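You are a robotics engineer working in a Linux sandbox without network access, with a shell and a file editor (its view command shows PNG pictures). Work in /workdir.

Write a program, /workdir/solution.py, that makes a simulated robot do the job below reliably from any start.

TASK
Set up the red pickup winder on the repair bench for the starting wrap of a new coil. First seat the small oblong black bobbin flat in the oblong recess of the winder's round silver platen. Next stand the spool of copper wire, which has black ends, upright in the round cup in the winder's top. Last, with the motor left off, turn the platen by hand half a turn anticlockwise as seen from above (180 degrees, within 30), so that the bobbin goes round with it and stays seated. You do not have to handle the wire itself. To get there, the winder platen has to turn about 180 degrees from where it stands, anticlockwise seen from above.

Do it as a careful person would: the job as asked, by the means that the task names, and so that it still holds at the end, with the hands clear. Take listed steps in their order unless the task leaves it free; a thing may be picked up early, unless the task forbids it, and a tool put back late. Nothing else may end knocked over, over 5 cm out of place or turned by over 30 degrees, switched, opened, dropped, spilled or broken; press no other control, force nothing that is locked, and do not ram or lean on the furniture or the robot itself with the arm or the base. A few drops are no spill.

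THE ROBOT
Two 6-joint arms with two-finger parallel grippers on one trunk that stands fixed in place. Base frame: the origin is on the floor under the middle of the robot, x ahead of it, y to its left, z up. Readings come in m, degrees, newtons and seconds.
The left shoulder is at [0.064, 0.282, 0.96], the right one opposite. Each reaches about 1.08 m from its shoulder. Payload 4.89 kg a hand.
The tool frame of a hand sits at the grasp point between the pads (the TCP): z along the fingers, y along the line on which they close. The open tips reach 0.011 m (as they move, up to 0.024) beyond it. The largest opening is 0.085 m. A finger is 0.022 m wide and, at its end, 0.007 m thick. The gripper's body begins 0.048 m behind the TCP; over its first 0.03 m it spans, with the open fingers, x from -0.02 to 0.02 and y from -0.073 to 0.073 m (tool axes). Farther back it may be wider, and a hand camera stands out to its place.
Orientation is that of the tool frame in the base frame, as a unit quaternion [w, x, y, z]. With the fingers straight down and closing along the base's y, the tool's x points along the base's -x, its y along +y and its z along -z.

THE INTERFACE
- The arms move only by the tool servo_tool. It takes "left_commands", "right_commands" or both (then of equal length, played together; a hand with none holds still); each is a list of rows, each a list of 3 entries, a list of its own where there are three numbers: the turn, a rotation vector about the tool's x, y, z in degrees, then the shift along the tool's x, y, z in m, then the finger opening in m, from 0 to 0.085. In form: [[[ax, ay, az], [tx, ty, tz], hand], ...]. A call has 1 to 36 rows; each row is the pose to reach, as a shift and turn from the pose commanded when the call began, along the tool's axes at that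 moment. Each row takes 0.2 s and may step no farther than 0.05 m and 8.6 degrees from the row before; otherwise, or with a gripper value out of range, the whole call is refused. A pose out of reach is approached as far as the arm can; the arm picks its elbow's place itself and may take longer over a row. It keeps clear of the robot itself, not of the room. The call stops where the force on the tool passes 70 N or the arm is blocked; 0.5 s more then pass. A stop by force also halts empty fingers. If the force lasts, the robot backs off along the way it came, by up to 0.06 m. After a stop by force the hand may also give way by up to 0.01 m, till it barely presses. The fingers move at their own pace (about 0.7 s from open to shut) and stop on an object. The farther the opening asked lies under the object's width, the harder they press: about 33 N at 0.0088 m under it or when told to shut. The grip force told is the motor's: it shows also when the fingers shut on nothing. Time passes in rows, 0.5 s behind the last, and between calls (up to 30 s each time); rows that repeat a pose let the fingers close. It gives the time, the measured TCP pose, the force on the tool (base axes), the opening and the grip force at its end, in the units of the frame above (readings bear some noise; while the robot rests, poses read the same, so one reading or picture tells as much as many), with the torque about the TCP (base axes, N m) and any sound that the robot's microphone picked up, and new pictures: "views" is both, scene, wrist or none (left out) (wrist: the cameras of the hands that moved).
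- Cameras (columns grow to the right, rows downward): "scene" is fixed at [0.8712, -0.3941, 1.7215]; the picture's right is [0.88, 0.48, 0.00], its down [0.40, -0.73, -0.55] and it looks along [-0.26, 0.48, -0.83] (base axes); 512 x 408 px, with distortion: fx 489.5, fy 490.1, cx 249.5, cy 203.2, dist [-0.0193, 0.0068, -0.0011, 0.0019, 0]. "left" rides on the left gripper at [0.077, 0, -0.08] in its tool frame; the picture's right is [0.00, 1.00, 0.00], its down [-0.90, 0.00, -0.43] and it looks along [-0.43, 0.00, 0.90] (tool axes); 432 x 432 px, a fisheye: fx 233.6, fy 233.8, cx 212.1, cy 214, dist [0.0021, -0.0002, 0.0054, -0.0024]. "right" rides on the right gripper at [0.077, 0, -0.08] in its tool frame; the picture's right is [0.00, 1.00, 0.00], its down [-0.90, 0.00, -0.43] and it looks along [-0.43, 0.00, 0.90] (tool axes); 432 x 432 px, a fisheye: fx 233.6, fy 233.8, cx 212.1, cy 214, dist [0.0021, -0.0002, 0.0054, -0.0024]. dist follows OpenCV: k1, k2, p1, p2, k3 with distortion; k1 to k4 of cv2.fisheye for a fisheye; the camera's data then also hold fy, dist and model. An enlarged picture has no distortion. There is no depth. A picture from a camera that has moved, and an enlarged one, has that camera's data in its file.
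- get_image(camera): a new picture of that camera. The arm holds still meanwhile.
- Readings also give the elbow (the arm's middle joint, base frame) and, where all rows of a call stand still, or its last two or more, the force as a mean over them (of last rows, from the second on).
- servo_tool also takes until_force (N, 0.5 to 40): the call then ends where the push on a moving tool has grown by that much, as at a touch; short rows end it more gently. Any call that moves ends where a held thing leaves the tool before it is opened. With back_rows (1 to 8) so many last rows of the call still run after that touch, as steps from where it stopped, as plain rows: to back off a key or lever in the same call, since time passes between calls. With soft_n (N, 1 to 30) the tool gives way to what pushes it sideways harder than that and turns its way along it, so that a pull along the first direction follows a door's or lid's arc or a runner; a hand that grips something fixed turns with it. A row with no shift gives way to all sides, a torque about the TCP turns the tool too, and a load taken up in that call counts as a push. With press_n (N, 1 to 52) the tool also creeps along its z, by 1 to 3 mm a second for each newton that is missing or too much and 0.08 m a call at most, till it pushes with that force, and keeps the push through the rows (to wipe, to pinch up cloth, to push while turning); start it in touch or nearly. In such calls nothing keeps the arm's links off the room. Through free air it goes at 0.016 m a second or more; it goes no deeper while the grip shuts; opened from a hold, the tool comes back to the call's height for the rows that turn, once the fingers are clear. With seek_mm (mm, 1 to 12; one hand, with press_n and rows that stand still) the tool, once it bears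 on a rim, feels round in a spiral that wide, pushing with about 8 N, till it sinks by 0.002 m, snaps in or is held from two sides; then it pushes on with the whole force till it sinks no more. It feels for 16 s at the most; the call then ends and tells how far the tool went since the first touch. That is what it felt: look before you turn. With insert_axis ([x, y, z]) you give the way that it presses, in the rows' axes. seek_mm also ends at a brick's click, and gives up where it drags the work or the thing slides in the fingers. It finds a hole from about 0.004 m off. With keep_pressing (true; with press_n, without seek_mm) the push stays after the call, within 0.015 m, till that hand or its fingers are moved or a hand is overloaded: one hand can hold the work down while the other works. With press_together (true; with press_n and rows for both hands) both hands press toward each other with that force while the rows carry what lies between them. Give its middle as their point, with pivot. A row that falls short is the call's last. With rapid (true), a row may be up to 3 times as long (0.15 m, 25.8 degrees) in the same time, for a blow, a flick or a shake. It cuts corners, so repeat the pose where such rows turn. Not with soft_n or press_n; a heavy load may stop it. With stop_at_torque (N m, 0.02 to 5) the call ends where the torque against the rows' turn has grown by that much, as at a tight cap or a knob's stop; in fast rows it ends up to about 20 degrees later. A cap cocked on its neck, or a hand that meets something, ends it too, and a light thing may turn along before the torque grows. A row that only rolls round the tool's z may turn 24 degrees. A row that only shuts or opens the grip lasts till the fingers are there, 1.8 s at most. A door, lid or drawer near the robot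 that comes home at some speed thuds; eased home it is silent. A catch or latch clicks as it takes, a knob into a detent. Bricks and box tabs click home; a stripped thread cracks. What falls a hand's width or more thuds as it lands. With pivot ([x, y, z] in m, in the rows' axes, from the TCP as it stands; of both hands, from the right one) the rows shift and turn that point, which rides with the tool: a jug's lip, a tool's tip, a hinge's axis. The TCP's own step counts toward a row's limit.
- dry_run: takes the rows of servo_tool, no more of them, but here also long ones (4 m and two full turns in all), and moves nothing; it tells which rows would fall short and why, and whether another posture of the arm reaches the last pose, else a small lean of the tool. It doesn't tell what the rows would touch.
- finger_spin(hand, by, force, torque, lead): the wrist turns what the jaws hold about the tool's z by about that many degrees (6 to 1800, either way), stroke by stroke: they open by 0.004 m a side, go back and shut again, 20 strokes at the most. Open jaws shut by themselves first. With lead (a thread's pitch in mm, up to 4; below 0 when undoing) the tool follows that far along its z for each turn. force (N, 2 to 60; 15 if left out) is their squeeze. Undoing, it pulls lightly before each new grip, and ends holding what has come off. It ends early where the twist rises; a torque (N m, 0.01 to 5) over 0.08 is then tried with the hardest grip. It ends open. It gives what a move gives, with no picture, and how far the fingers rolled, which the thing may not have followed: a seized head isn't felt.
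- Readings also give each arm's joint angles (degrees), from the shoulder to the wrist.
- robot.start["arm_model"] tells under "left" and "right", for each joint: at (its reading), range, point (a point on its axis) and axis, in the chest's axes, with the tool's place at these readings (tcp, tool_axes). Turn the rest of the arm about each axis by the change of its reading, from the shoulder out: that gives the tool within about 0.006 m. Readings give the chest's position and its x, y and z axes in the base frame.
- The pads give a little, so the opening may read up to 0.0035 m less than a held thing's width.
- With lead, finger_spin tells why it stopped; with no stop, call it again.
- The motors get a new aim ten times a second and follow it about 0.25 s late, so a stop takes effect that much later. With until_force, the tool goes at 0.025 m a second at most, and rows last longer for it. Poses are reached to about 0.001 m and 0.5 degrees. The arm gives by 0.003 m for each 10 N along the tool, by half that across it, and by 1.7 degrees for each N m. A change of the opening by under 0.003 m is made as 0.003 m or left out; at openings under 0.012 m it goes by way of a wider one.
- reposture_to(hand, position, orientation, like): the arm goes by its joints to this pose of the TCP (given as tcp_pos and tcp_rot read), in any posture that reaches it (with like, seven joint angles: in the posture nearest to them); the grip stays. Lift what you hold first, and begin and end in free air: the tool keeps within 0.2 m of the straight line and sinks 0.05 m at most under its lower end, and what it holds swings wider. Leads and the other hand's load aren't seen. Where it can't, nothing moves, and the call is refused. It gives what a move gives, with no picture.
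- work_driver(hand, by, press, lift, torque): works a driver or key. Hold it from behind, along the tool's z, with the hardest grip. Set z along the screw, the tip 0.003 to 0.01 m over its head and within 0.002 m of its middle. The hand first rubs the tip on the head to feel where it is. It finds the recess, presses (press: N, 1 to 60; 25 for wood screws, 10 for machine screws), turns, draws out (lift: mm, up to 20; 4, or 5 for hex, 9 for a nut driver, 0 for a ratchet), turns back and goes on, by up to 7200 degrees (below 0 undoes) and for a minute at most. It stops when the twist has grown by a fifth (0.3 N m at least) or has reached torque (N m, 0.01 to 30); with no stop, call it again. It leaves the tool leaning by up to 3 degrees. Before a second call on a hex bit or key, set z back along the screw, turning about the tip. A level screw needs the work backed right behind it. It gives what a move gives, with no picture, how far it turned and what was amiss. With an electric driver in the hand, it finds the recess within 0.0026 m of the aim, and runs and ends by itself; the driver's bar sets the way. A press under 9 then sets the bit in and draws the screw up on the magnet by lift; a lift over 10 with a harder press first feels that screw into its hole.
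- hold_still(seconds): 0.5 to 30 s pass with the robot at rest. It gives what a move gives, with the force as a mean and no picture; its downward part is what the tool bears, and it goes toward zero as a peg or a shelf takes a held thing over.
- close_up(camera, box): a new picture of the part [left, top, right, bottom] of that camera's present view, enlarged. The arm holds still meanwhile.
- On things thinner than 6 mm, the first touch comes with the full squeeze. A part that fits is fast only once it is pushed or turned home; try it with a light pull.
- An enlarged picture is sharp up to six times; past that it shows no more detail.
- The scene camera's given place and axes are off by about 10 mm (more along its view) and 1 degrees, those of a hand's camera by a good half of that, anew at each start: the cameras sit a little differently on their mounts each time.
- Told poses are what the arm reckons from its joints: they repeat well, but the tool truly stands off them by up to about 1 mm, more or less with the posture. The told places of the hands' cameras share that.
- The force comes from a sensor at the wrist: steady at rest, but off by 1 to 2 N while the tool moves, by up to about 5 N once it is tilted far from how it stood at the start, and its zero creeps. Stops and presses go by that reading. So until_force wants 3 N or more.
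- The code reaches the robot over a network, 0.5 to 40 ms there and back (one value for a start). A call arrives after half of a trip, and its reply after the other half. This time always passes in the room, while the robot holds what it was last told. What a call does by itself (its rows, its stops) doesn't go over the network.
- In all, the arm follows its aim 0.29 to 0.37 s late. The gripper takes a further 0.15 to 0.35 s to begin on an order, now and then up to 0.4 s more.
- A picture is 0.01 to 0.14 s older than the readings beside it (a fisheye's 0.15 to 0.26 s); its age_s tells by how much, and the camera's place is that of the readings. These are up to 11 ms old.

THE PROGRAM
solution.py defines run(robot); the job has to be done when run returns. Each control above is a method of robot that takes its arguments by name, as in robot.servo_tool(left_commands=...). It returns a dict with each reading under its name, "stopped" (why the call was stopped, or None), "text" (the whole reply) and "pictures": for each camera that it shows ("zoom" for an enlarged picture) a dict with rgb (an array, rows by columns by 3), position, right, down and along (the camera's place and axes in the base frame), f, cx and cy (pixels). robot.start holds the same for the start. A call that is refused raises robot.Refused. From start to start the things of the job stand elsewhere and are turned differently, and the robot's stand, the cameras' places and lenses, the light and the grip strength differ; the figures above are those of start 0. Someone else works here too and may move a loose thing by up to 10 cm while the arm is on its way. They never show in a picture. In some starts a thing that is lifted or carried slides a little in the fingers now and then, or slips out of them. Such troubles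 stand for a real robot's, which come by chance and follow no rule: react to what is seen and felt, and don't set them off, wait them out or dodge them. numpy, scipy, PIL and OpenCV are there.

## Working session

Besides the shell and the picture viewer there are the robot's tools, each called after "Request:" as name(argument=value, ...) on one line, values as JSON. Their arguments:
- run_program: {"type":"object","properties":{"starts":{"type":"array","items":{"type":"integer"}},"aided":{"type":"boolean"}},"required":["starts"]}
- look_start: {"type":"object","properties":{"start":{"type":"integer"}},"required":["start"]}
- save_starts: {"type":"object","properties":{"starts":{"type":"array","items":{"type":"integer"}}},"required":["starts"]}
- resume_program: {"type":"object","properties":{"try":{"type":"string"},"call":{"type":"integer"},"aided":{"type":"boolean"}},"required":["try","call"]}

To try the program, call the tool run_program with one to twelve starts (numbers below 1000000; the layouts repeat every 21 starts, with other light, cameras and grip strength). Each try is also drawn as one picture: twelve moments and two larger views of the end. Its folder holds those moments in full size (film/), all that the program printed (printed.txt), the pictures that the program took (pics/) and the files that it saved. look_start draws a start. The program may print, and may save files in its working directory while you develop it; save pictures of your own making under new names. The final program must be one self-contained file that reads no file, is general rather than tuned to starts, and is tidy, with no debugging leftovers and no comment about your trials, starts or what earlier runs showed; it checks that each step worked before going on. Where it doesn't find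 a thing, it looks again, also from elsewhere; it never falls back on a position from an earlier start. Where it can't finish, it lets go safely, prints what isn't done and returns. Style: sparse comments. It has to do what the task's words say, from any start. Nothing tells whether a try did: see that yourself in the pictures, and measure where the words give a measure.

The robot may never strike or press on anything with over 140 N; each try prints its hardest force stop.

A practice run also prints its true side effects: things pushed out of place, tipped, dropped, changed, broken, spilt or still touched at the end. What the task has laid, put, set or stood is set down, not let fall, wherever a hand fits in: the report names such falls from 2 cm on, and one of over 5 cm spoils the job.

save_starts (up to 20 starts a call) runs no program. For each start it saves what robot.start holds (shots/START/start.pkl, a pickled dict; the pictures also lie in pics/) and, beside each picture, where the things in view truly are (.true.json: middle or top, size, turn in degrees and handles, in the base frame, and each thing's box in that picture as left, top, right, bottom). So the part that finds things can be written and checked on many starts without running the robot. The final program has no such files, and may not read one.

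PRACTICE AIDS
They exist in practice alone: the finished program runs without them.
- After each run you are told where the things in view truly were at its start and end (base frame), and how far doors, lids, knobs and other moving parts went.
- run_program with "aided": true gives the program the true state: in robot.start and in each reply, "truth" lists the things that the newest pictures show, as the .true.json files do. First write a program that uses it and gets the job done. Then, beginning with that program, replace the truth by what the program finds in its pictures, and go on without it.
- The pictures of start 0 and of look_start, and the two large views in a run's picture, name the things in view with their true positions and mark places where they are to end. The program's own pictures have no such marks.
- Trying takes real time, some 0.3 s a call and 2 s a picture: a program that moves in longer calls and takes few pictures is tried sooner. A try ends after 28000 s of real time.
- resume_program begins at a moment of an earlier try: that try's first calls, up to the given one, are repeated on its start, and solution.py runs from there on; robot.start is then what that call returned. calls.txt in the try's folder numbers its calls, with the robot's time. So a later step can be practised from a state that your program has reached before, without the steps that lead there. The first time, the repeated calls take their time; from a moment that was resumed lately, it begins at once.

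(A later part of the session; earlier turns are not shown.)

View /workdir/pics/a.png

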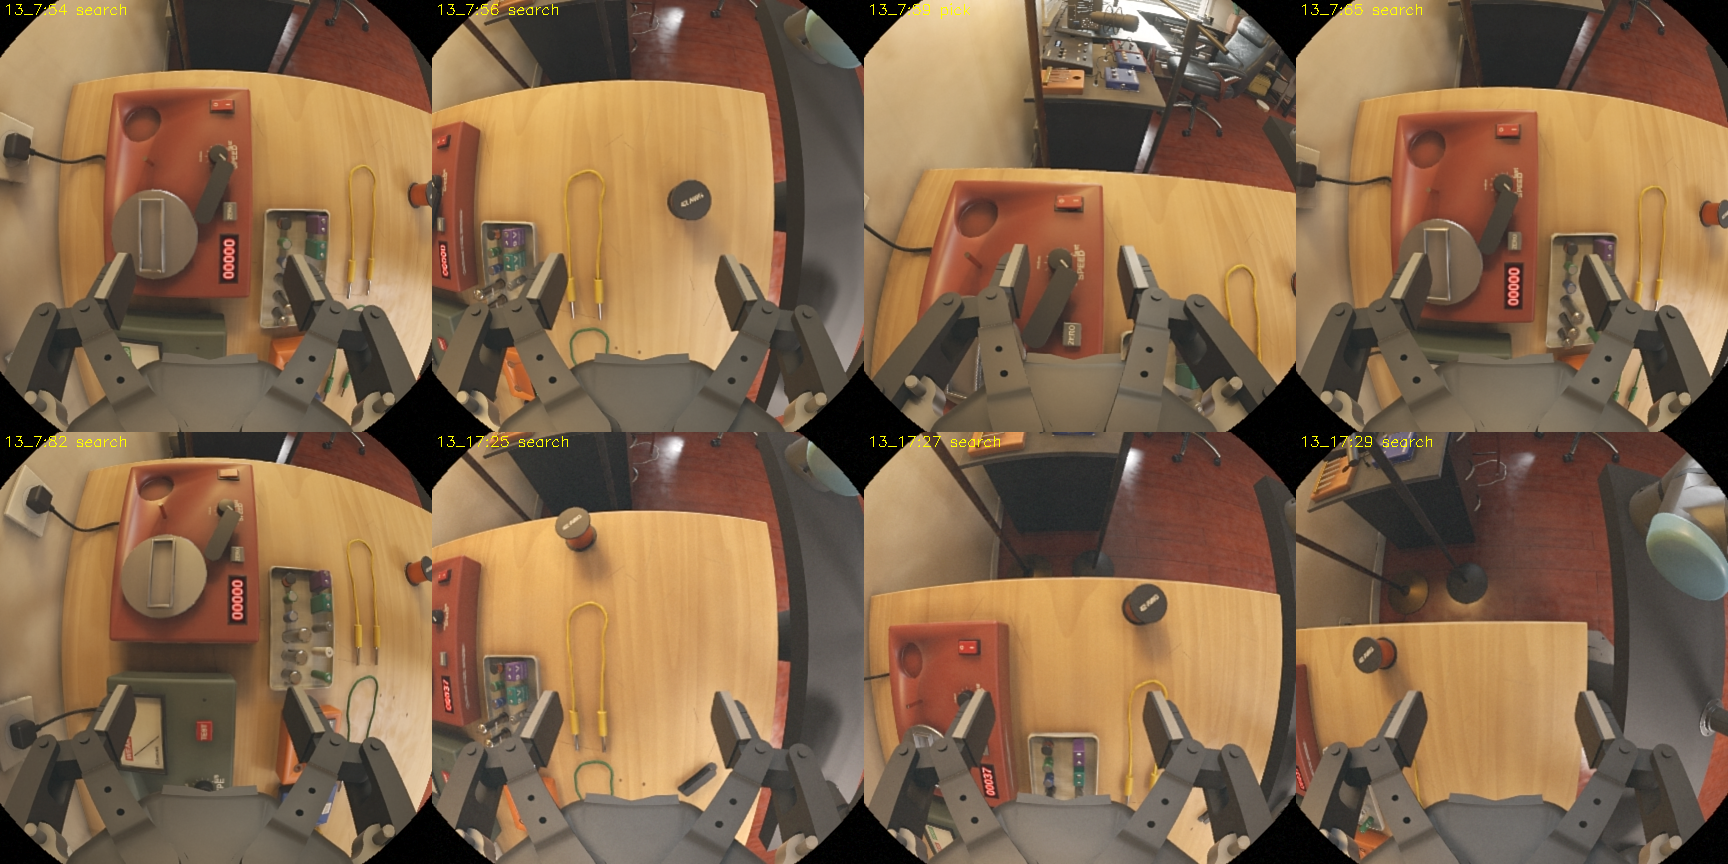

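```bash
cd /workdir && ls && wc -l src/*.py dev.py && cat src/a_head.py src/b_arm.py
```

```text
__pycache__
cal0.py
dev.py
dl.py
ex.py
gather.py
geo.py
kin.py
lg.sh
lib0.py
main.py
mk.sh
mont.py
mot0.py
ov.py
pics
pv.py
runs
shots
solution.py
src
start0
sub.py
t1.py
t2.py
t3.py
t4.py
t5.pkl
t5.py
t6.py
t7.py
t_kin.py
t_mask.py
t_plan.py
t_plan2.py
t_see.py
x3.npy
  101 src/a_head.py
  173 src/b_arm.py
  191 src/c_see.py
   84 src/d_find.py
  313 src/e_job.py
   63 dev.py
  925 total
"""Seat the bobbin in the winder's platen, stand the spool in its cup, turn the platen half a turn.

A pose is (x, y, z, yaw, lean): the camera side of the hand faces yaw, and a positive lean points
the fingers that way too. The left arm does the work and looks with its own camera.
"""
import itertools

import cv2
import numpy as np
from scipy.ndimage import gaussian_filter1d
from scipy.optimize import least_squares
from scipy.sparse.csgraph import dijkstra
from scipy.spatial.distance import cdist
from scipy.spatial.transform import Rotation

UP = np.array([0.0, 0.0, 1.0])
OPEN = 0.085
PAD_CORNER = np.array([-0.011, 0.0, 0.024])
CAMERA = np.array([0.077, 0.0, -0.08])
CAMERA_SIGHT = np.array([-0.43, 0.0, 0.903])

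BENCH_TOP, WINDER_TOP, PLATEN_TOP, CUP_FLOOR = 0.82, 0.88, 0.893, 0.865
CUP_OFFSET = np.array([0.025, -0.15, 0.0])

# Boxes (x0, x1, y0, y1, z0, z1) about the platen's axis, in the winder's axes.
FURNITURE = np.array([
    [-0.65, 0.18, -0.27, 1.20, 0.00, 0.820],      # bench
    [-0.125, 0.075, -0.20, 0.085, 0.80, 0.880],   # winder
    [-0.045, 0.045, -0.045, 0.045, 0.80, 0.903],  # platen
    [-0.105, -0.065, -0.115, -0.02, 0.80, 0.897],  # knob and button
    [0.035, 0.40, -0.25, 1.20, 1.175, 2.000],     # shelf
    [0.035, 0.40, -0.25, -0.225, 1.13, 2.000],    # shelf side
    [0.20, 0.60, -2.00, 2.00, 0.00, 3.000],       # wall
    [-0.39, -0.28, -0.90, -0.42, 0.00, 1.090],    # microphone stand
])
CLUTTER = np.array([
    [-0.37, -0.30, -0.12, 0.36, 0.80, 0.834],     # patch leads
    [-0.105, -0.07, -0.185, -0.155, 0.80, 0.893],  # run switch
    [0.00, 0.01, -0.095, -0.085, 0.80, 0.911],    # wire guide
    [-0.255, -0.155, -0.04, 0.16, 0.80, 0.906],   # tray of valves
    [-0.30, -0.16, 0.17, 0.36, 0.80, 0.900],      # small testers
    [-0.10, 0.08, 0.10, 0.35, 0.80, 0.905],       # valve tester
    [-0.45, 0.18, 0.36, 1.20, 0.80, 0.980],       # tall instruments
])
# The same in the base frame: beam, mast, left shoulder and the parked right arm.
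BODY = np.array([
    [-0.30, 0.19, -0.70, 0.70, 0.00, 0.85],
    [-0.30, 0.09, -0.08, 0.08, 0.00, 2.00],
    [-0.10, 0.16, 0.20, 0.52, 0.00, 1.04],
    [-0.30, 0.16, -0.60, -0.20, 0.00, 1.50],
    [0.00, 0.42, -0.60, -0.34, 1.20, 1.70],
])


class Trouble(Exception):
    pass


def unit(v):
    return v / np.linalg.norm(v, axis=-1, keepdims=True)


def wrap(degrees, period=360.0):
    return (degrees + period / 2) % period - period / 2


def angle_about(axis, a, b):
    return np.degrees(np.arctan2((np.cross(a, b) * axis).sum(-1), (a * b).sum(-1)))


def spin(yaw):
    return Rotation.from_euler("z", yaw, degrees=True).as_matrix()


def attitude(yaw, lean):
    angles = np.stack(np.broadcast_arrays(yaw, -lean, 180.0), -1)
    return Rotation.from_euler("ZYX", angles, degrees=True).as_matrix()


def pose_at(point, yaw, lean, tool_point=(0.0, 0.0, 0.0)):
    return np.r_[point - attitude(yaw, lean) @ tool_point, yaw, lean]


def raised(pose, height):
    return pose + [0, 0, height, 0, 0]


def between(a, b, step):
    n = int(max(np.linalg.norm((b - a)[:3]) / step, np.linalg.norm((b - a)[3:]) / 6)) + 1
    return np.linspace(a, b, n + 1)[1:]


def hand_spheres(opening):
    """Rows (x, y, z, radius) in the tool frame."""
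    side, tip = opening / 2, 0.024 - 0.013 * (opening / OPEN) ** 2.4
    half = [(0.005, side + 0.004, tip - 0.006, 0.007), (-0.005, side + 0.004, tip - 0.006, 0.007),
            (0, side + 0.008, tip - 0.020, 0.013), (0, side + 0.012, tip - 0.036, 0.015),
            (0, 0.5 * side + 0.032, -0.045, 0.022), (0, 0.2 * side + 0.040, -0.070, 0.024), (0, 0.018, -0.074, 0.032)]
    middle = [(-0.033, 0, -0.095, 0.028), (0.077, 0, -0.085, 0.03)]
    wrist = [(0, 0, z, 0.045) for z in (-0.12, -0.165, -0.21, -0.255)]
    return np.array(half + [(x, -y, z, r) for x, y, z, r in half] + middle + wrist)


class Planner:
    """Reach and clearance of the left arm."""

    def __init__(self, start):
        model = start["arm_model"]["left"]
        joints = [0, 1, 3, 4, 5, 6]
        point = np.array(model["point"])[joints]
        across, link = np.array(model["axis"])[[1, 5]]
        flat = lambda v: np.linalg.norm(v - across * (v @ across))
        self.limits = np.array(model["range"])[joints] + [6, -6]
        self.limits[2] = 14, 150
        self.base = point[0] + start["chest position"]
        self.upper, self.fore = flat(point[2] - point[1]), flat(point[3] - point[2])
        self.link = (point[5] - point[4]) @ link
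        self.hand = (model["tcp"] - point[4]) @ np.array(model["tool_axes"][2])
        self.offset = (point[4] - point[0]) @ across
        self.winder = None
        self.loose = []

    def posture(self, poses):
        """Joint angles, tool axes and spheres along the links; NaN where a pose is out of reach."""
        R = attitude(poses[:, 3], poses[:, 4])
        x, z = R[:, :, 0], R[:, :, 2]
        wrist = poses[:, :3] - self.hand * z - self.base
        with np.errstate(invalid="ignore"):
            heading = np.arctan2(wrist[:, 1], wrist[:, 0]) - np.arcsin(self.offset / np.hypot(*wrist.T[:2]))
            ahead = np.stack([np.cos(heading), np.sin(heading), 0 * heading], 1)
            across = np.cross(UP, ahead)
            link = unit(np.cross(z, across))
            knuckle = wrist - self.link * link
            out, high = (knuckle * ahead).sum(1), knuckle[:, 2]
            bend = np.arccos((out ** 2 + high ** 2 - self.upper ** 2 - self.fore ** 2) / (2 * self.upper * self.fore))
        lift = np.arctan2(out, high) - np.arctan2(self.fore * np.sin(bend), self.upper + self.fore * np.cos(bend))
        pitch = np.degrees(lift + bend) + 90 - angle_about(across, UP, link)
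        joints = np.stack([-np.degrees(heading), np.degrees(lift), np.degrees(bend), 100 + wrap(pitch - 100),
                           angle_about(link, -across, z), angle_about(-z, -link, x)], 1)
        elbow = self.upper * (np.sin(lift)[:, None] * ahead + np.cos(lift)[:, None] * UP)
        end = knuckle - self.offset * across
        links = [elbow * s + self.offset * across for s in (0.3, 0.5, 0.7, 0.9)]
        links += [elbow + (end - elbow) * s for s in np.linspace(0, 1, 7)]
        links += [(end + knuckle) / 2, knuckle, knuckle - 0.02 * link, (knuckle + wrist) / 2]
        return joints, R, np.stack(links, 1) + self.base

    def clearance(self, poses, opening, load=None, fingers=True):
        """The least gap to anything at each pose; -1 where the arm cannot take it."""
        joints, R, links = self.posture(poses)
        spheres = hand_spheres(opening)
        if not fingers:
            spheres = spheres[spheres[:, 2] < -0.04]
        own = len(spheres)
        if load is not None:
            spheres = np.vstack([spheres, load])
        hand = poses[:, None, :3] + np.einsum("nij,kj->nki", R, spheres[:, :3])
        centres = np.concatenate([links[:, 4:], hand], 1)
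        radii = np.r_[np.full(links.shape[1] - 4, 0.05), spheres[:, 3]]

        def gap(points, sizes, boxes):
            outside = np.maximum(boxes[:, ::2] - points[:, :, None], points[:, :, None] - boxes[:, 1::2])
            return (np.linalg.norm(np.maximum(outside, 0), axis=3).min(2) - sizes).min(1)

        gaps = [gap(centres, radii, BODY)]
        pairs = np.linalg.norm(hand[:, :own - 2, None] - links[:, None, :10], axis=3)
        gaps.append((pairs.min(2) - spheres[:own - 2, 3] - 0.05).min(1))
        if self.winder is not None:
            local = (centres - self.winder[0] * [1, 1, 0]) @ spin(self.winder[1])
            gaps.append(gap(local, radii, np.vstack([FURNITURE, CLUTTER])))
        for thing in self.loose:
            gaps.append((np.linalg.norm(centres[:, :, None] - thing[:, :3], axis=3) - thing[:, 3]
                         - radii[:, None]).min((1, 2)))
        allowed = ((joints > self.limits[:, 0]) & (joints < self.limits[:, 1])).all(1)
        return np.where(allowed, np.min(gaps, 0), -1.0)

    def unwound(self, pose):
        """The pose with its yaw counted from the heading at which the wrist's roll has its stops."""
        wrist = pose[:3] - self.hand * attitude(*pose[3:])[:, 2] - self.base
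        stop = np.degrees(np.arctan2(wrist[1], wrist[0]) - np.arcsin(max(self.offset / np.hypot(*wrist[:2]), -1)))
        return np.r_[pose[:3], stop + (pose[3] - stop) % 360, pose[4]]

    def over(self, points, boxes, rim=0.0):
        local = ((points[..., :3] - self.winder[0]) @ spin(self.winder[1]))[..., None, :2]
        return ((local > boxes[:, 0:4:2] - rim) & (local < boxes[:, 1:4:2] + rim)).all(-1).any(-1)

    def risk(self, points):
        """A careful carry stays low, and away from the clutter and the bench's edge."""
        return (1 + 15 * np.maximum(points[..., 2] - BENCH_TOP, 0) + 6 * self.over(points, CLUTTER, 0.035)
                + 12 * ~self.over(points, FURNITURE[:1], -0.08))

    def route(self, start, goal, opening, load=None, stay_low=False, margin=0.015):
        """Corner poses of a short free way, by a lazily checked road map."""
        ends = np.array([self.unwound(start), self.unwound(goal)])
        need = np.minimum(self.clearance(ends, opening, load) - 0.002, margin)
        if need[1] < -0.5:
            return None
        draw = np.random.default_rng(0).uniform
        low, high = ends.min(0), ends.max(0)
        nodes = draw(low - [0.1, 0.15, 0, 0, 0], high + [0.05, 0.1, 0.12, 0, 0], (400, 5))
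        if stay_low:
            for height in np.arange(0.14, -0.01, -0.02):
                lower = np.c_[nodes[:, :2], np.full(len(nodes), low[2] + height), nodes[:, 3:]]
                nodes = np.where(self.clearance(lower, opening, load)[:, None] > margin + 0.002, lower, nodes)
        nodes = np.vstack([nodes, draw([0.3, -0.15, 0.9, low[3], low[4]], [0.7, 0.3, 1.15, high[3], high[4]], (100, 5))]
                          + [raised(ends, h) for h in (0.02, 0.04, 0.06, 0.09, 0.12)])
        nodes = np.vstack([ends, nodes[self.clearance(nodes, opening, load) > margin][-350:]])
        scaled = nodes * [1, 1, 1, 0.001, 0.002]
        cost = cdist(scaled, scaled) + 0.02
        if load is not None:
            cost *= np.mean([self.risk(t * nodes[:, None] + (1 - t) * nodes) for t in np.linspace(0.04, 0.96, 12)], 0)
        free = set()
        for _ in range(600):
            before = dijkstra(cost, indices=1, return_predecessors=True)[1]
            if before[0] < 0:
                return None
            way = [0]
            while way[-1] != 1:
                way.append(before[way[-1]])
            for a, b in set(zip(way, way[1:])) - free:
                poses = np.vstack([nodes[a], between(nodes[a], nodes[b], 0.012)])
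                slack = (cdist(poses[:, :3], ends[:, :3]) * 0.15 + need).min(1)
                smooth = np.abs(np.diff(self.posture(poses)[0], axis=0)).max() < 25
                if smooth and (self.clearance(poses, opening, load) > np.minimum(slack, margin)).all():
                    free.add((a, b))
                else:
                    cost[a, b] = cost[b, a] = 0
            if free.issuperset(zip(way, way[1:])):
                return nodes[way]
        return None


class Arm:
    def __init__(self, robot, side):
        self.robot, self.side, self.grip = robot, side, OPEN
        self.read(robot.start)

    def read(self, reply):
        w, x, y, z = reply[f"{self.side}_tcp_rot"]
        self.axes = R = Rotation.from_quat([x, y, z, w]).as_matrix()
        yaw = np.degrees(np.arctan2(R[0, 1], -R[1, 1]))
        self.pose = np.r_[reply[f"{self.side}_tcp_pos"], yaw, np.degrees(np.arctan2(R[2, 0], -R[2, 2]))]
        self.opening = reply[f"{self.side}_opening"]
        self.force = np.array(reply[f"{self.side}_force"])

    def play(self, poses, **options):
        """Runs through the poses, one a row; returns why the arm stopped short, or None."""
        origin, axes = self.pose[:3], self.axes
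        for first in range(0, len(poses), 36):
            part = np.array(poses[first:first + 36])
            R = attitude(part[:, 3], part[:, 4])
            turns = Rotation.from_matrix(axes.T @ R).as_rotvec(degrees=True)
            rows = [[turn.tolist(), shift.tolist(), self.grip] for turn, shift in zip(turns, (part[:, :3] - origin) @ axes)]
            reply = self.robot.servo_tool(**{f"{self.side}_commands": rows}, **options)
            self.read(reply)
            if reply["stopped"]:
                return reply["stopped"]
            origin, axes = part[-1, :3], R[-1]
        return "the arm fell short" if np.linalg.norm(self.pose[:3] - origin) > 0.005 else None

    def move(self, *corners, step=0.035, **options):
        poses = [self.pose]
        for corner in corners:
            line = between(poses[-1], np.r_[corner[:3], poses[-1][3] + wrap(corner[3] - poses[-1][3]), corner[4]], step)
            poses += list(line) + [line[-1]]
        return self.play(poses[1:] + poses[-1:] * 2, **options)

    def follow(self, way, step):
        way = way + [0, 0, 0, 360 * round((self.pose[3] - way[0, 3]) / 360), 0]
        lines = [between(a, b, step) for a, b in zip(way, way[1:])]
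        return self.play([pose for line in lines for pose in (*line, line[-1])] + [way[-1]] * 2)

        self.grip = opening
        self.read(self.robot.servo_tool(**{f"{self.side}_commands": [[[0, 0, 0], [0, 0, 0], opening]]}))
```

```bash
cd /workdir && cat src/c_see.py src/d_find.py
```

```text
def ring(radius, z, n=40):
    angles = np.arange(n) * 2 * np.pi / n
    return np.stack([radius * np.cos(angles), radius * np.sin(angles), np.full(n, z)], 1)


def oblong(length, width, z, end=0.0):
    """A plate with one round and one blunt end; end is 1 where the round one points along x, -1 where against."""
    around = ring(1.0, 0, 20) @ spin(9).T
    side = np.sign(around)
    radius = width * (0.36 + 0.14 * end * side[:, :1])
    return side * ([length / 2, width / 2, 0] - radius) + radius * around + z * UP


def ramp(values, low, high):
    return np.clip((values - low) / (high - low), 0, 1)


def paleness(rgb):
    """High on wood, red paint and copper; low on black things, even where they glare."""
    return rgb[..., 0] - 0.75 * rgb[..., 2]


def redness(rgb):
    return 250 * (rgb[..., 0] - rgb[..., 1]) / (rgb.sum(-1) + 30)


def brightness(rgb):
    return rgb.mean(-1)


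class View:
    """A picture from the hand's camera; mount is the shared estimate of how that camera really sits."""

    def __init__(self, picture, arm, mount):
        self.picture, self.mount = picture, mount
        self.rgb = picture["rgb"].astype(np.float32)
        self.told = np.array(picture["position"]), np.stack([picture[k] for k in ("right", "down", "along")], 1)
        self.tcp, self.tool = arm.pose[:3], arm.axes
        self.fingers = hand_spheres(arm.opening)[:14]

    def camera(self):
        origin, axes = self.told
        return origin + axes @ self.mount[:3], axes @ Rotation.from_rotvec(self.mount[3:]).as_matrix()

    def project(self, points):
        origin, axes = self.camera()
        local = (points - origin) @ axes
        p = self.picture
        off = np.hypot(local[..., 0], local[..., 1]) + 1e-12
        angle = np.arctan2(off, local[..., 2])
        scale = angle * np.polyval([*p["dist"][::-1], 1], np.minimum(angle, 1.2) ** 2) / off
        return local[..., :2] * scale[..., None] * [p["f"], p["fy"]] + [p["cx"], p["cy"]]

    def sample(self, image, pixels):
        return cv2.remap(image, pixels.astype(np.float32), None, cv2.INTER_LINEAR, borderMode=cv2.BORDER_REPLICATE)

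    def shows(self, points, margin=0.0):
        pixels, size = self.project(points), np.array(self.rgb.shape[1::-1])
        seen = ((pixels > 2) & (pixels < size - 3)).all(-1) & (np.linalg.norm(pixels - size / 2, axis=-1) < 0.56 * size[0])
        origin = self.camera()[0]
        rays = unit(points - origin)
        for sphere in self.fingers:
            centre = self.tcp + self.tool @ sphere[:3] - origin
            along = rays @ centre
            seen &= (along < 0) | (centre @ centre - along ** 2 > (sphere[3] + margin) ** 2)
        return seen

    def plan(self, centre, half, cell, margin=0.004):
        """The picture laid onto the level plane through centre: colours, what of it is seen, and the points."""
        steps = np.arange(-int(half / cell), int(half / cell) + 1) * cell
        points = centre + np.stack(np.meshgrid(steps, steps, [0.0]), -1)[:, :, 0]
        return self.sample(self.rgb, self.project(points)), self.shows(points, margin), points


def calibrate(views, centre):
    """The camera's shift and turn on its mount, from features that several views share."""
    sift, found = cv2.SIFT_create(contrastThreshold=0.02), []
    for view in views:
        rgb, seen, points = view.plan(centre, 0.22, 0.0007, margin=0.012)
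        grey = cv2.createCLAHE(2.0, (4, 4)).apply(brightness(rgb).astype(np.uint8))
        keys, codes = sift.detectAndCompute(grey, seen.astype(np.uint8))
        places = points[0, 0] + np.array([(*key.pt, 0) for key in keys]).reshape(-1, 3) * 0.0007
        origin, axes = view.camera()
        found.append((places, codes, unit(places - origin) @ axes))
    pairs = [(i, j, *found[i][2][a.queryIdx], *found[j][2][a.trainIdx])
             for i, j in itertools.combinations(range(len(views)), 2) if min(len(found[i][0]), len(found[j][0])) > 2
             for a, b in cv2.BFMatcher().knnMatch(found[i][1], found[j][1], k=2)
             if a.distance < 0.75 * b.distance
             and np.linalg.norm(found[i][0][a.queryIdx] - found[j][0][a.trainIdx]) < 0.05]
    pairs = np.array(pairs).reshape(-1, 8)
    i, j = pairs[:, :2].T.astype(int)
    told_origins, told_axes = (np.array(part) for part in zip(*(view.told for view in views)))

    def errors(mount):
        origins = told_origins + told_axes @ mount[:3]
        axes = told_axes @ Rotation.from_rotvec(mount[3:]).as_matrix()
        a, b = np.einsum("nij,nj->ni", axes[i], pairs[:, 2:5]), np.einsum("nij,nj->ni", axes[j], pairs[:, 5:])
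        base = origins[j] - origins[i]
        spread = np.sqrt((np.cross(base, a) ** 2 + np.cross(base, b) ** 2).sum(1))
        return np.r_[233 * (base * np.cross(a, b)).sum(1) / spread, mount * [50, 50, 50, 30, 30, 30]]

    mount = np.zeros(6)
    for scale in (3, 1, 0.4):
        mount = least_squares(errors, mount, loss="cauchy", f_scale=scale, x_scale=0.01).x
    return mount, int((np.abs(errors(mount)[:-6]) < 1).sum())


def outline_edges(view, image, corners, reach, least):
    """Points along the projected outline of corners, each with the nearest edge where the image rises outwards."""
    pixels = view.project(corners)
    hull = cv2.convexHull(pixels.astype(np.float32), returnPoints=False)[:, 0]
    sides = pixels[np.roll(hull, -1)] - pixels[hull]
    ends = np.r_[0, np.cumsum(np.linalg.norm(sides, axis=1))]
    at = (np.arange(96) + 0.5) * ends[-1] / 96
    side = np.searchsorted(ends, at) - 1
    share = (at - ends[side]) / (ends[side + 1] - ends[side])
    weights = np.zeros((96, len(corners)))
    weights[np.arange(96), hull[side]], weights[np.arange(96), np.roll(hull, -1)[side]] = 1 - share, share
    points = weights @ corners
    start, normals = view.project(points), unit(sides[side] @ [[0, -1], [1, 0]])
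    scale = view.picture["f"] / np.linalg.norm(corners.mean(0) - view.camera()[0])
    span = int(max(reach * scale, 2) * 2)
    offsets = np.arange(-span - 4, span + 5) / 2
    profiles = view.sample(image, start[:, None] + offsets[:, None] * normals[:, None])
    rise = profiles[:, 6:] - profiles[:, :-6]
    offsets = offsets[3:-3]
    best = 1 + (rise * np.exp(-(offsets / span) ** 2))[:, 1:-1].argmax(1)
    before, peak, after = (rise[np.arange(96), best + k] for k in (-1, 0, 1))
    shift = offsets[best] + np.clip((before - after) / np.minimum(before - 2 * peak + after, -1e-6), -1, 1) / 4
    seen = view.shows(points, 0.002)
    keep = seen & (peak > least)
    return weights[keep], (start + shift[:, None] * normals)[keep], normals[keep], scale, seen.sum()


def fit_outline(view, feature, place, guess, slack, reaches, least):
    """Fits the parameters of place(), which gives a solid's corners, to its outline in the view.

    slack is how far each may plausibly lie from its guess. Also returns the share of the outline that fits.
    """
    image = cv2.GaussianBlur(feature(view.rgb), (0, 0), 0.8)
    guess, slack = np.array(guess, float), np.array(slack, float)
    x = guess
    for reach in reaches:
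        weights, targets, normals, scale, visible = outline_edges(view, image, place(x), reach, least)

        def errors(x):
            gaps = ((view.project(weights @ place(x)) - targets) * normals).sum(1) / max(scale * 0.0005, 0.6)
            return np.r_[gaps, (x - guess) / slack]

        x = least_squares(errors, x, loss="cauchy", f_scale=max(reach / 0.003, 0.7), x_scale=slack, max_nfev=25).x
    return x, (np.abs(errors(x)[:-len(x)]) < 1.5).sum() / max(visible, 48)


def best_matches(image, seen, allowed, outline, cell, yaws):
    """A few (cell, yaw, score) where the image is high within the outline and low on a band round it."""
    half = int(np.abs(outline).max() / cell * 1.2) + 6
    scores = []
    for yaw in yaws:
        shape = np.zeros((2 * half + 1, 2 * half + 1), np.uint8)
        cv2.fillConvexPoly(shape, np.int32(((outline @ spin(yaw).T)[:, :2] / cell + half) * 16), 1, shift=4)
        away = cv2.distanceTransform(1 - shape, cv2.DIST_L2, 3) * cell
        means = []
        for values, part in ((image, cv2.erode(shape, None) > 0), (1 - image, (away > 0.003) & (away < 0.012))):
            kernel = np.float32(part / part.sum())
            total, cover = (cv2.filter2D(np.float32(a), -1, kernel) for a in (values * seen, seen))
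            means.append(total / np.maximum(cover, 0.7))
        scores.append(means[0] * means[1])
    score, which = np.max(scores, 0), np.argmax(scores, 0)
    peaks = np.argwhere((score == cv2.dilate(score, np.ones((11, 11)))) & allowed & (score > 0.2))
    peaks = sorted(map(tuple, peaks), key=lambda cell: -score[cell])[:3]
    return [(cell, yaws[which[cell]], score[cell]) for cell in peaks]


def line_direction(image, seen, points, yaws):
    """The yaw along which the edges in a plan picture line up best."""
    down, right = np.gradient(cv2.GaussianBlur(image, (0, 0), 1.0))
    cell = points[0, 1, 0] - points[0, 0, 0]
    where = (points[seen] - points[0, 0])[:, :2] / cell
    slope = np.stack([right[seen], down[seen]], 1)
    slope /= np.sqrt(np.linalg.norm(slope, axis=1, keepdims=True) + 1)

    def sharpness(yaw):
        normal = spin(yaw)[:2, 1]
        across = where @ normal
        sums = np.bincount(np.int32((across - across.min()) * 8 + 0.5), slope @ normal)
        return (gaussian_filter1d(sums, 6, mode="constant") ** 2).sum()

    yaw = max(yaws, key=sharpness)
    return max(yaw + np.arange(-1.5, 1.6, 0.1), key=sharpness)


class Bobbin:
    """A thing's state is (x, y, z, yaw, pitch, end) of its middle."""
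    name, half, width, swivel = "bobbin", 0.009, 0.016, 20.0
    face, face_height, face_yaws = oblong(0.076, 0.020, 0), 0.0, np.arange(0, 180, 10)
    spheres = np.array([[x, 0, 0, 0.012] for x in (-0.03, -0.01, 0.01, 0.03)])
    opening, pad, pad_height, turns, leans = 0.052, PAD_CORNER, 0.0025, (0, 180), (55, 50, 60)
    hover, low, gate, slide = 0.07, 0.018, np.array([-0.036, 0, 0.03]), 0.005

    @staticmethod
    def corners(end):
        return np.vstack([oblong(0.080, 0.022, z, end) for z in (-0.009, -0.007)] + [oblong(0.0675, 0.0165, 0.009, end)])


class Spool:
    name, half, width, swivel = "spool", 0.027, 0.054, 0.001
    face, face_height, face_yaws = ring(0.027, 0), 0.027, [0]
    spheres = np.c_[np.vstack([ring(0.018, -0.016, 6), ring(0.018, 0.016, 6)]), np.full(12, 0.012)]
    opening, pad, pad_height, turns, leans = OPEN, np.zeros(3), 0.019, range(0, 360, 15), (50, 55, 45, 60)
    hover, low, gate, slide = 0.09, 0.042, np.array([0, 0, 0.04]), 0.012

    @staticmethod
    def corners(_):
        return np.vstack([ring(0.0264, 0.027), ring(0.0264, 0.0245)])


def placed(points, state):
    return points @ Rotation.from_euler("ZY", state[3:5], degrees=True).as_matrix().T + state[:3]


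def spheres_of(thing, state):
    return np.c_[placed(thing.spheres[:, :3], state), thing.spheres[:, 3]]


def grasp_pose(thing, state, turn, lean):
    return pose_at(state[:3] + thing.pad_height * UP, state[3] + turn, lean, thing.pad)


def fit_thing(view, thing, guess, slack, reaches=(0.006, 0.003, 0.0015)):
    return fit_outline(view, paleness, lambda x: placed(thing.corners(x[5]), x), guess, slack, reaches, least=6)


def blackness(view, rgb):
    return ramp(paleness(rgb) / np.percentile(paleness(view.rgb), 85), 0.6, 0.3) * ramp(redness(rgb), 50, 30)


def find_thing(view, thing, middle, half, allowed, rise):
    """(merit, state) of black outlines of the thing's shape, from middle's level to about rise above it."""
    rgb, seen, points = view.plan(middle[:3] + thing.face_height * UP, half, 0.003)
    black, found = blackness(view, rgb), []
    for cell, yaw, score in best_matches(black, seen, allowed(points), thing.face, 0.003, thing.face_yaws):
        guess = [*points[cell][:2], middle[2], middle[3] + wrap(yaw - middle[3], 180), 0, 0]
        state, share = fit_thing(view, thing, guess, [0.02, 0.02, rise, thing.swivel, 0.05, 0.5])
        state[2] = max(state[2], middle[2])
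        found.append((score * share, state))
    return found


def find_platen(view):
    """The centre of a grey disc on a red top, or None."""
    rgb, seen, points = view.plan(np.array([0.85, 0.05, PLATEN_TOP]), 0.45, 0.003)
    for cell, _, score in best_matches(ramp(redness(rgb), 70, 35), seen, True, ring(0.055, 0), 0.003, [0]):
        centre, share = fit_disc(view, redness, points[cell], 0.0555, (0.012, 0.006, 0.004))
        if score > 0.3 and share > 0.6:
            return centre
    return None


def fit_disc(view, feature, guess, radius, reaches=(0.006, 0.003, 0.0015)):
    place = lambda x: ring(x[2], guess[2]) + [x[0], x[1], 0]
    x, share = fit_outline(view, feature, place, [*guess[:2], radius], [0.02, 0.02, 0.001], reaches, least=3)
    return np.r_[x[:2], guess[2]], share


def winder_yaw(view, platen):
    rgb, seen, points = view.plan(np.r_[platen[:2] - [0.025, 0.055], WINDER_TOP], 0.17, 0.001)
    return line_direction(redness(rgb), seen, points, np.arange(60, 120, 1.5)) - 90


def recess_yaw(view, platen):
    rgb, seen, points = view.plan(platen + 0.009 * UP, 0.05, 0.0005)
    seen &= np.linalg.norm(points - platen, axis=2) < 0.045
    return line_direction(brightness(rgb), seen, points, np.arange(0, 180, 1.5))
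```

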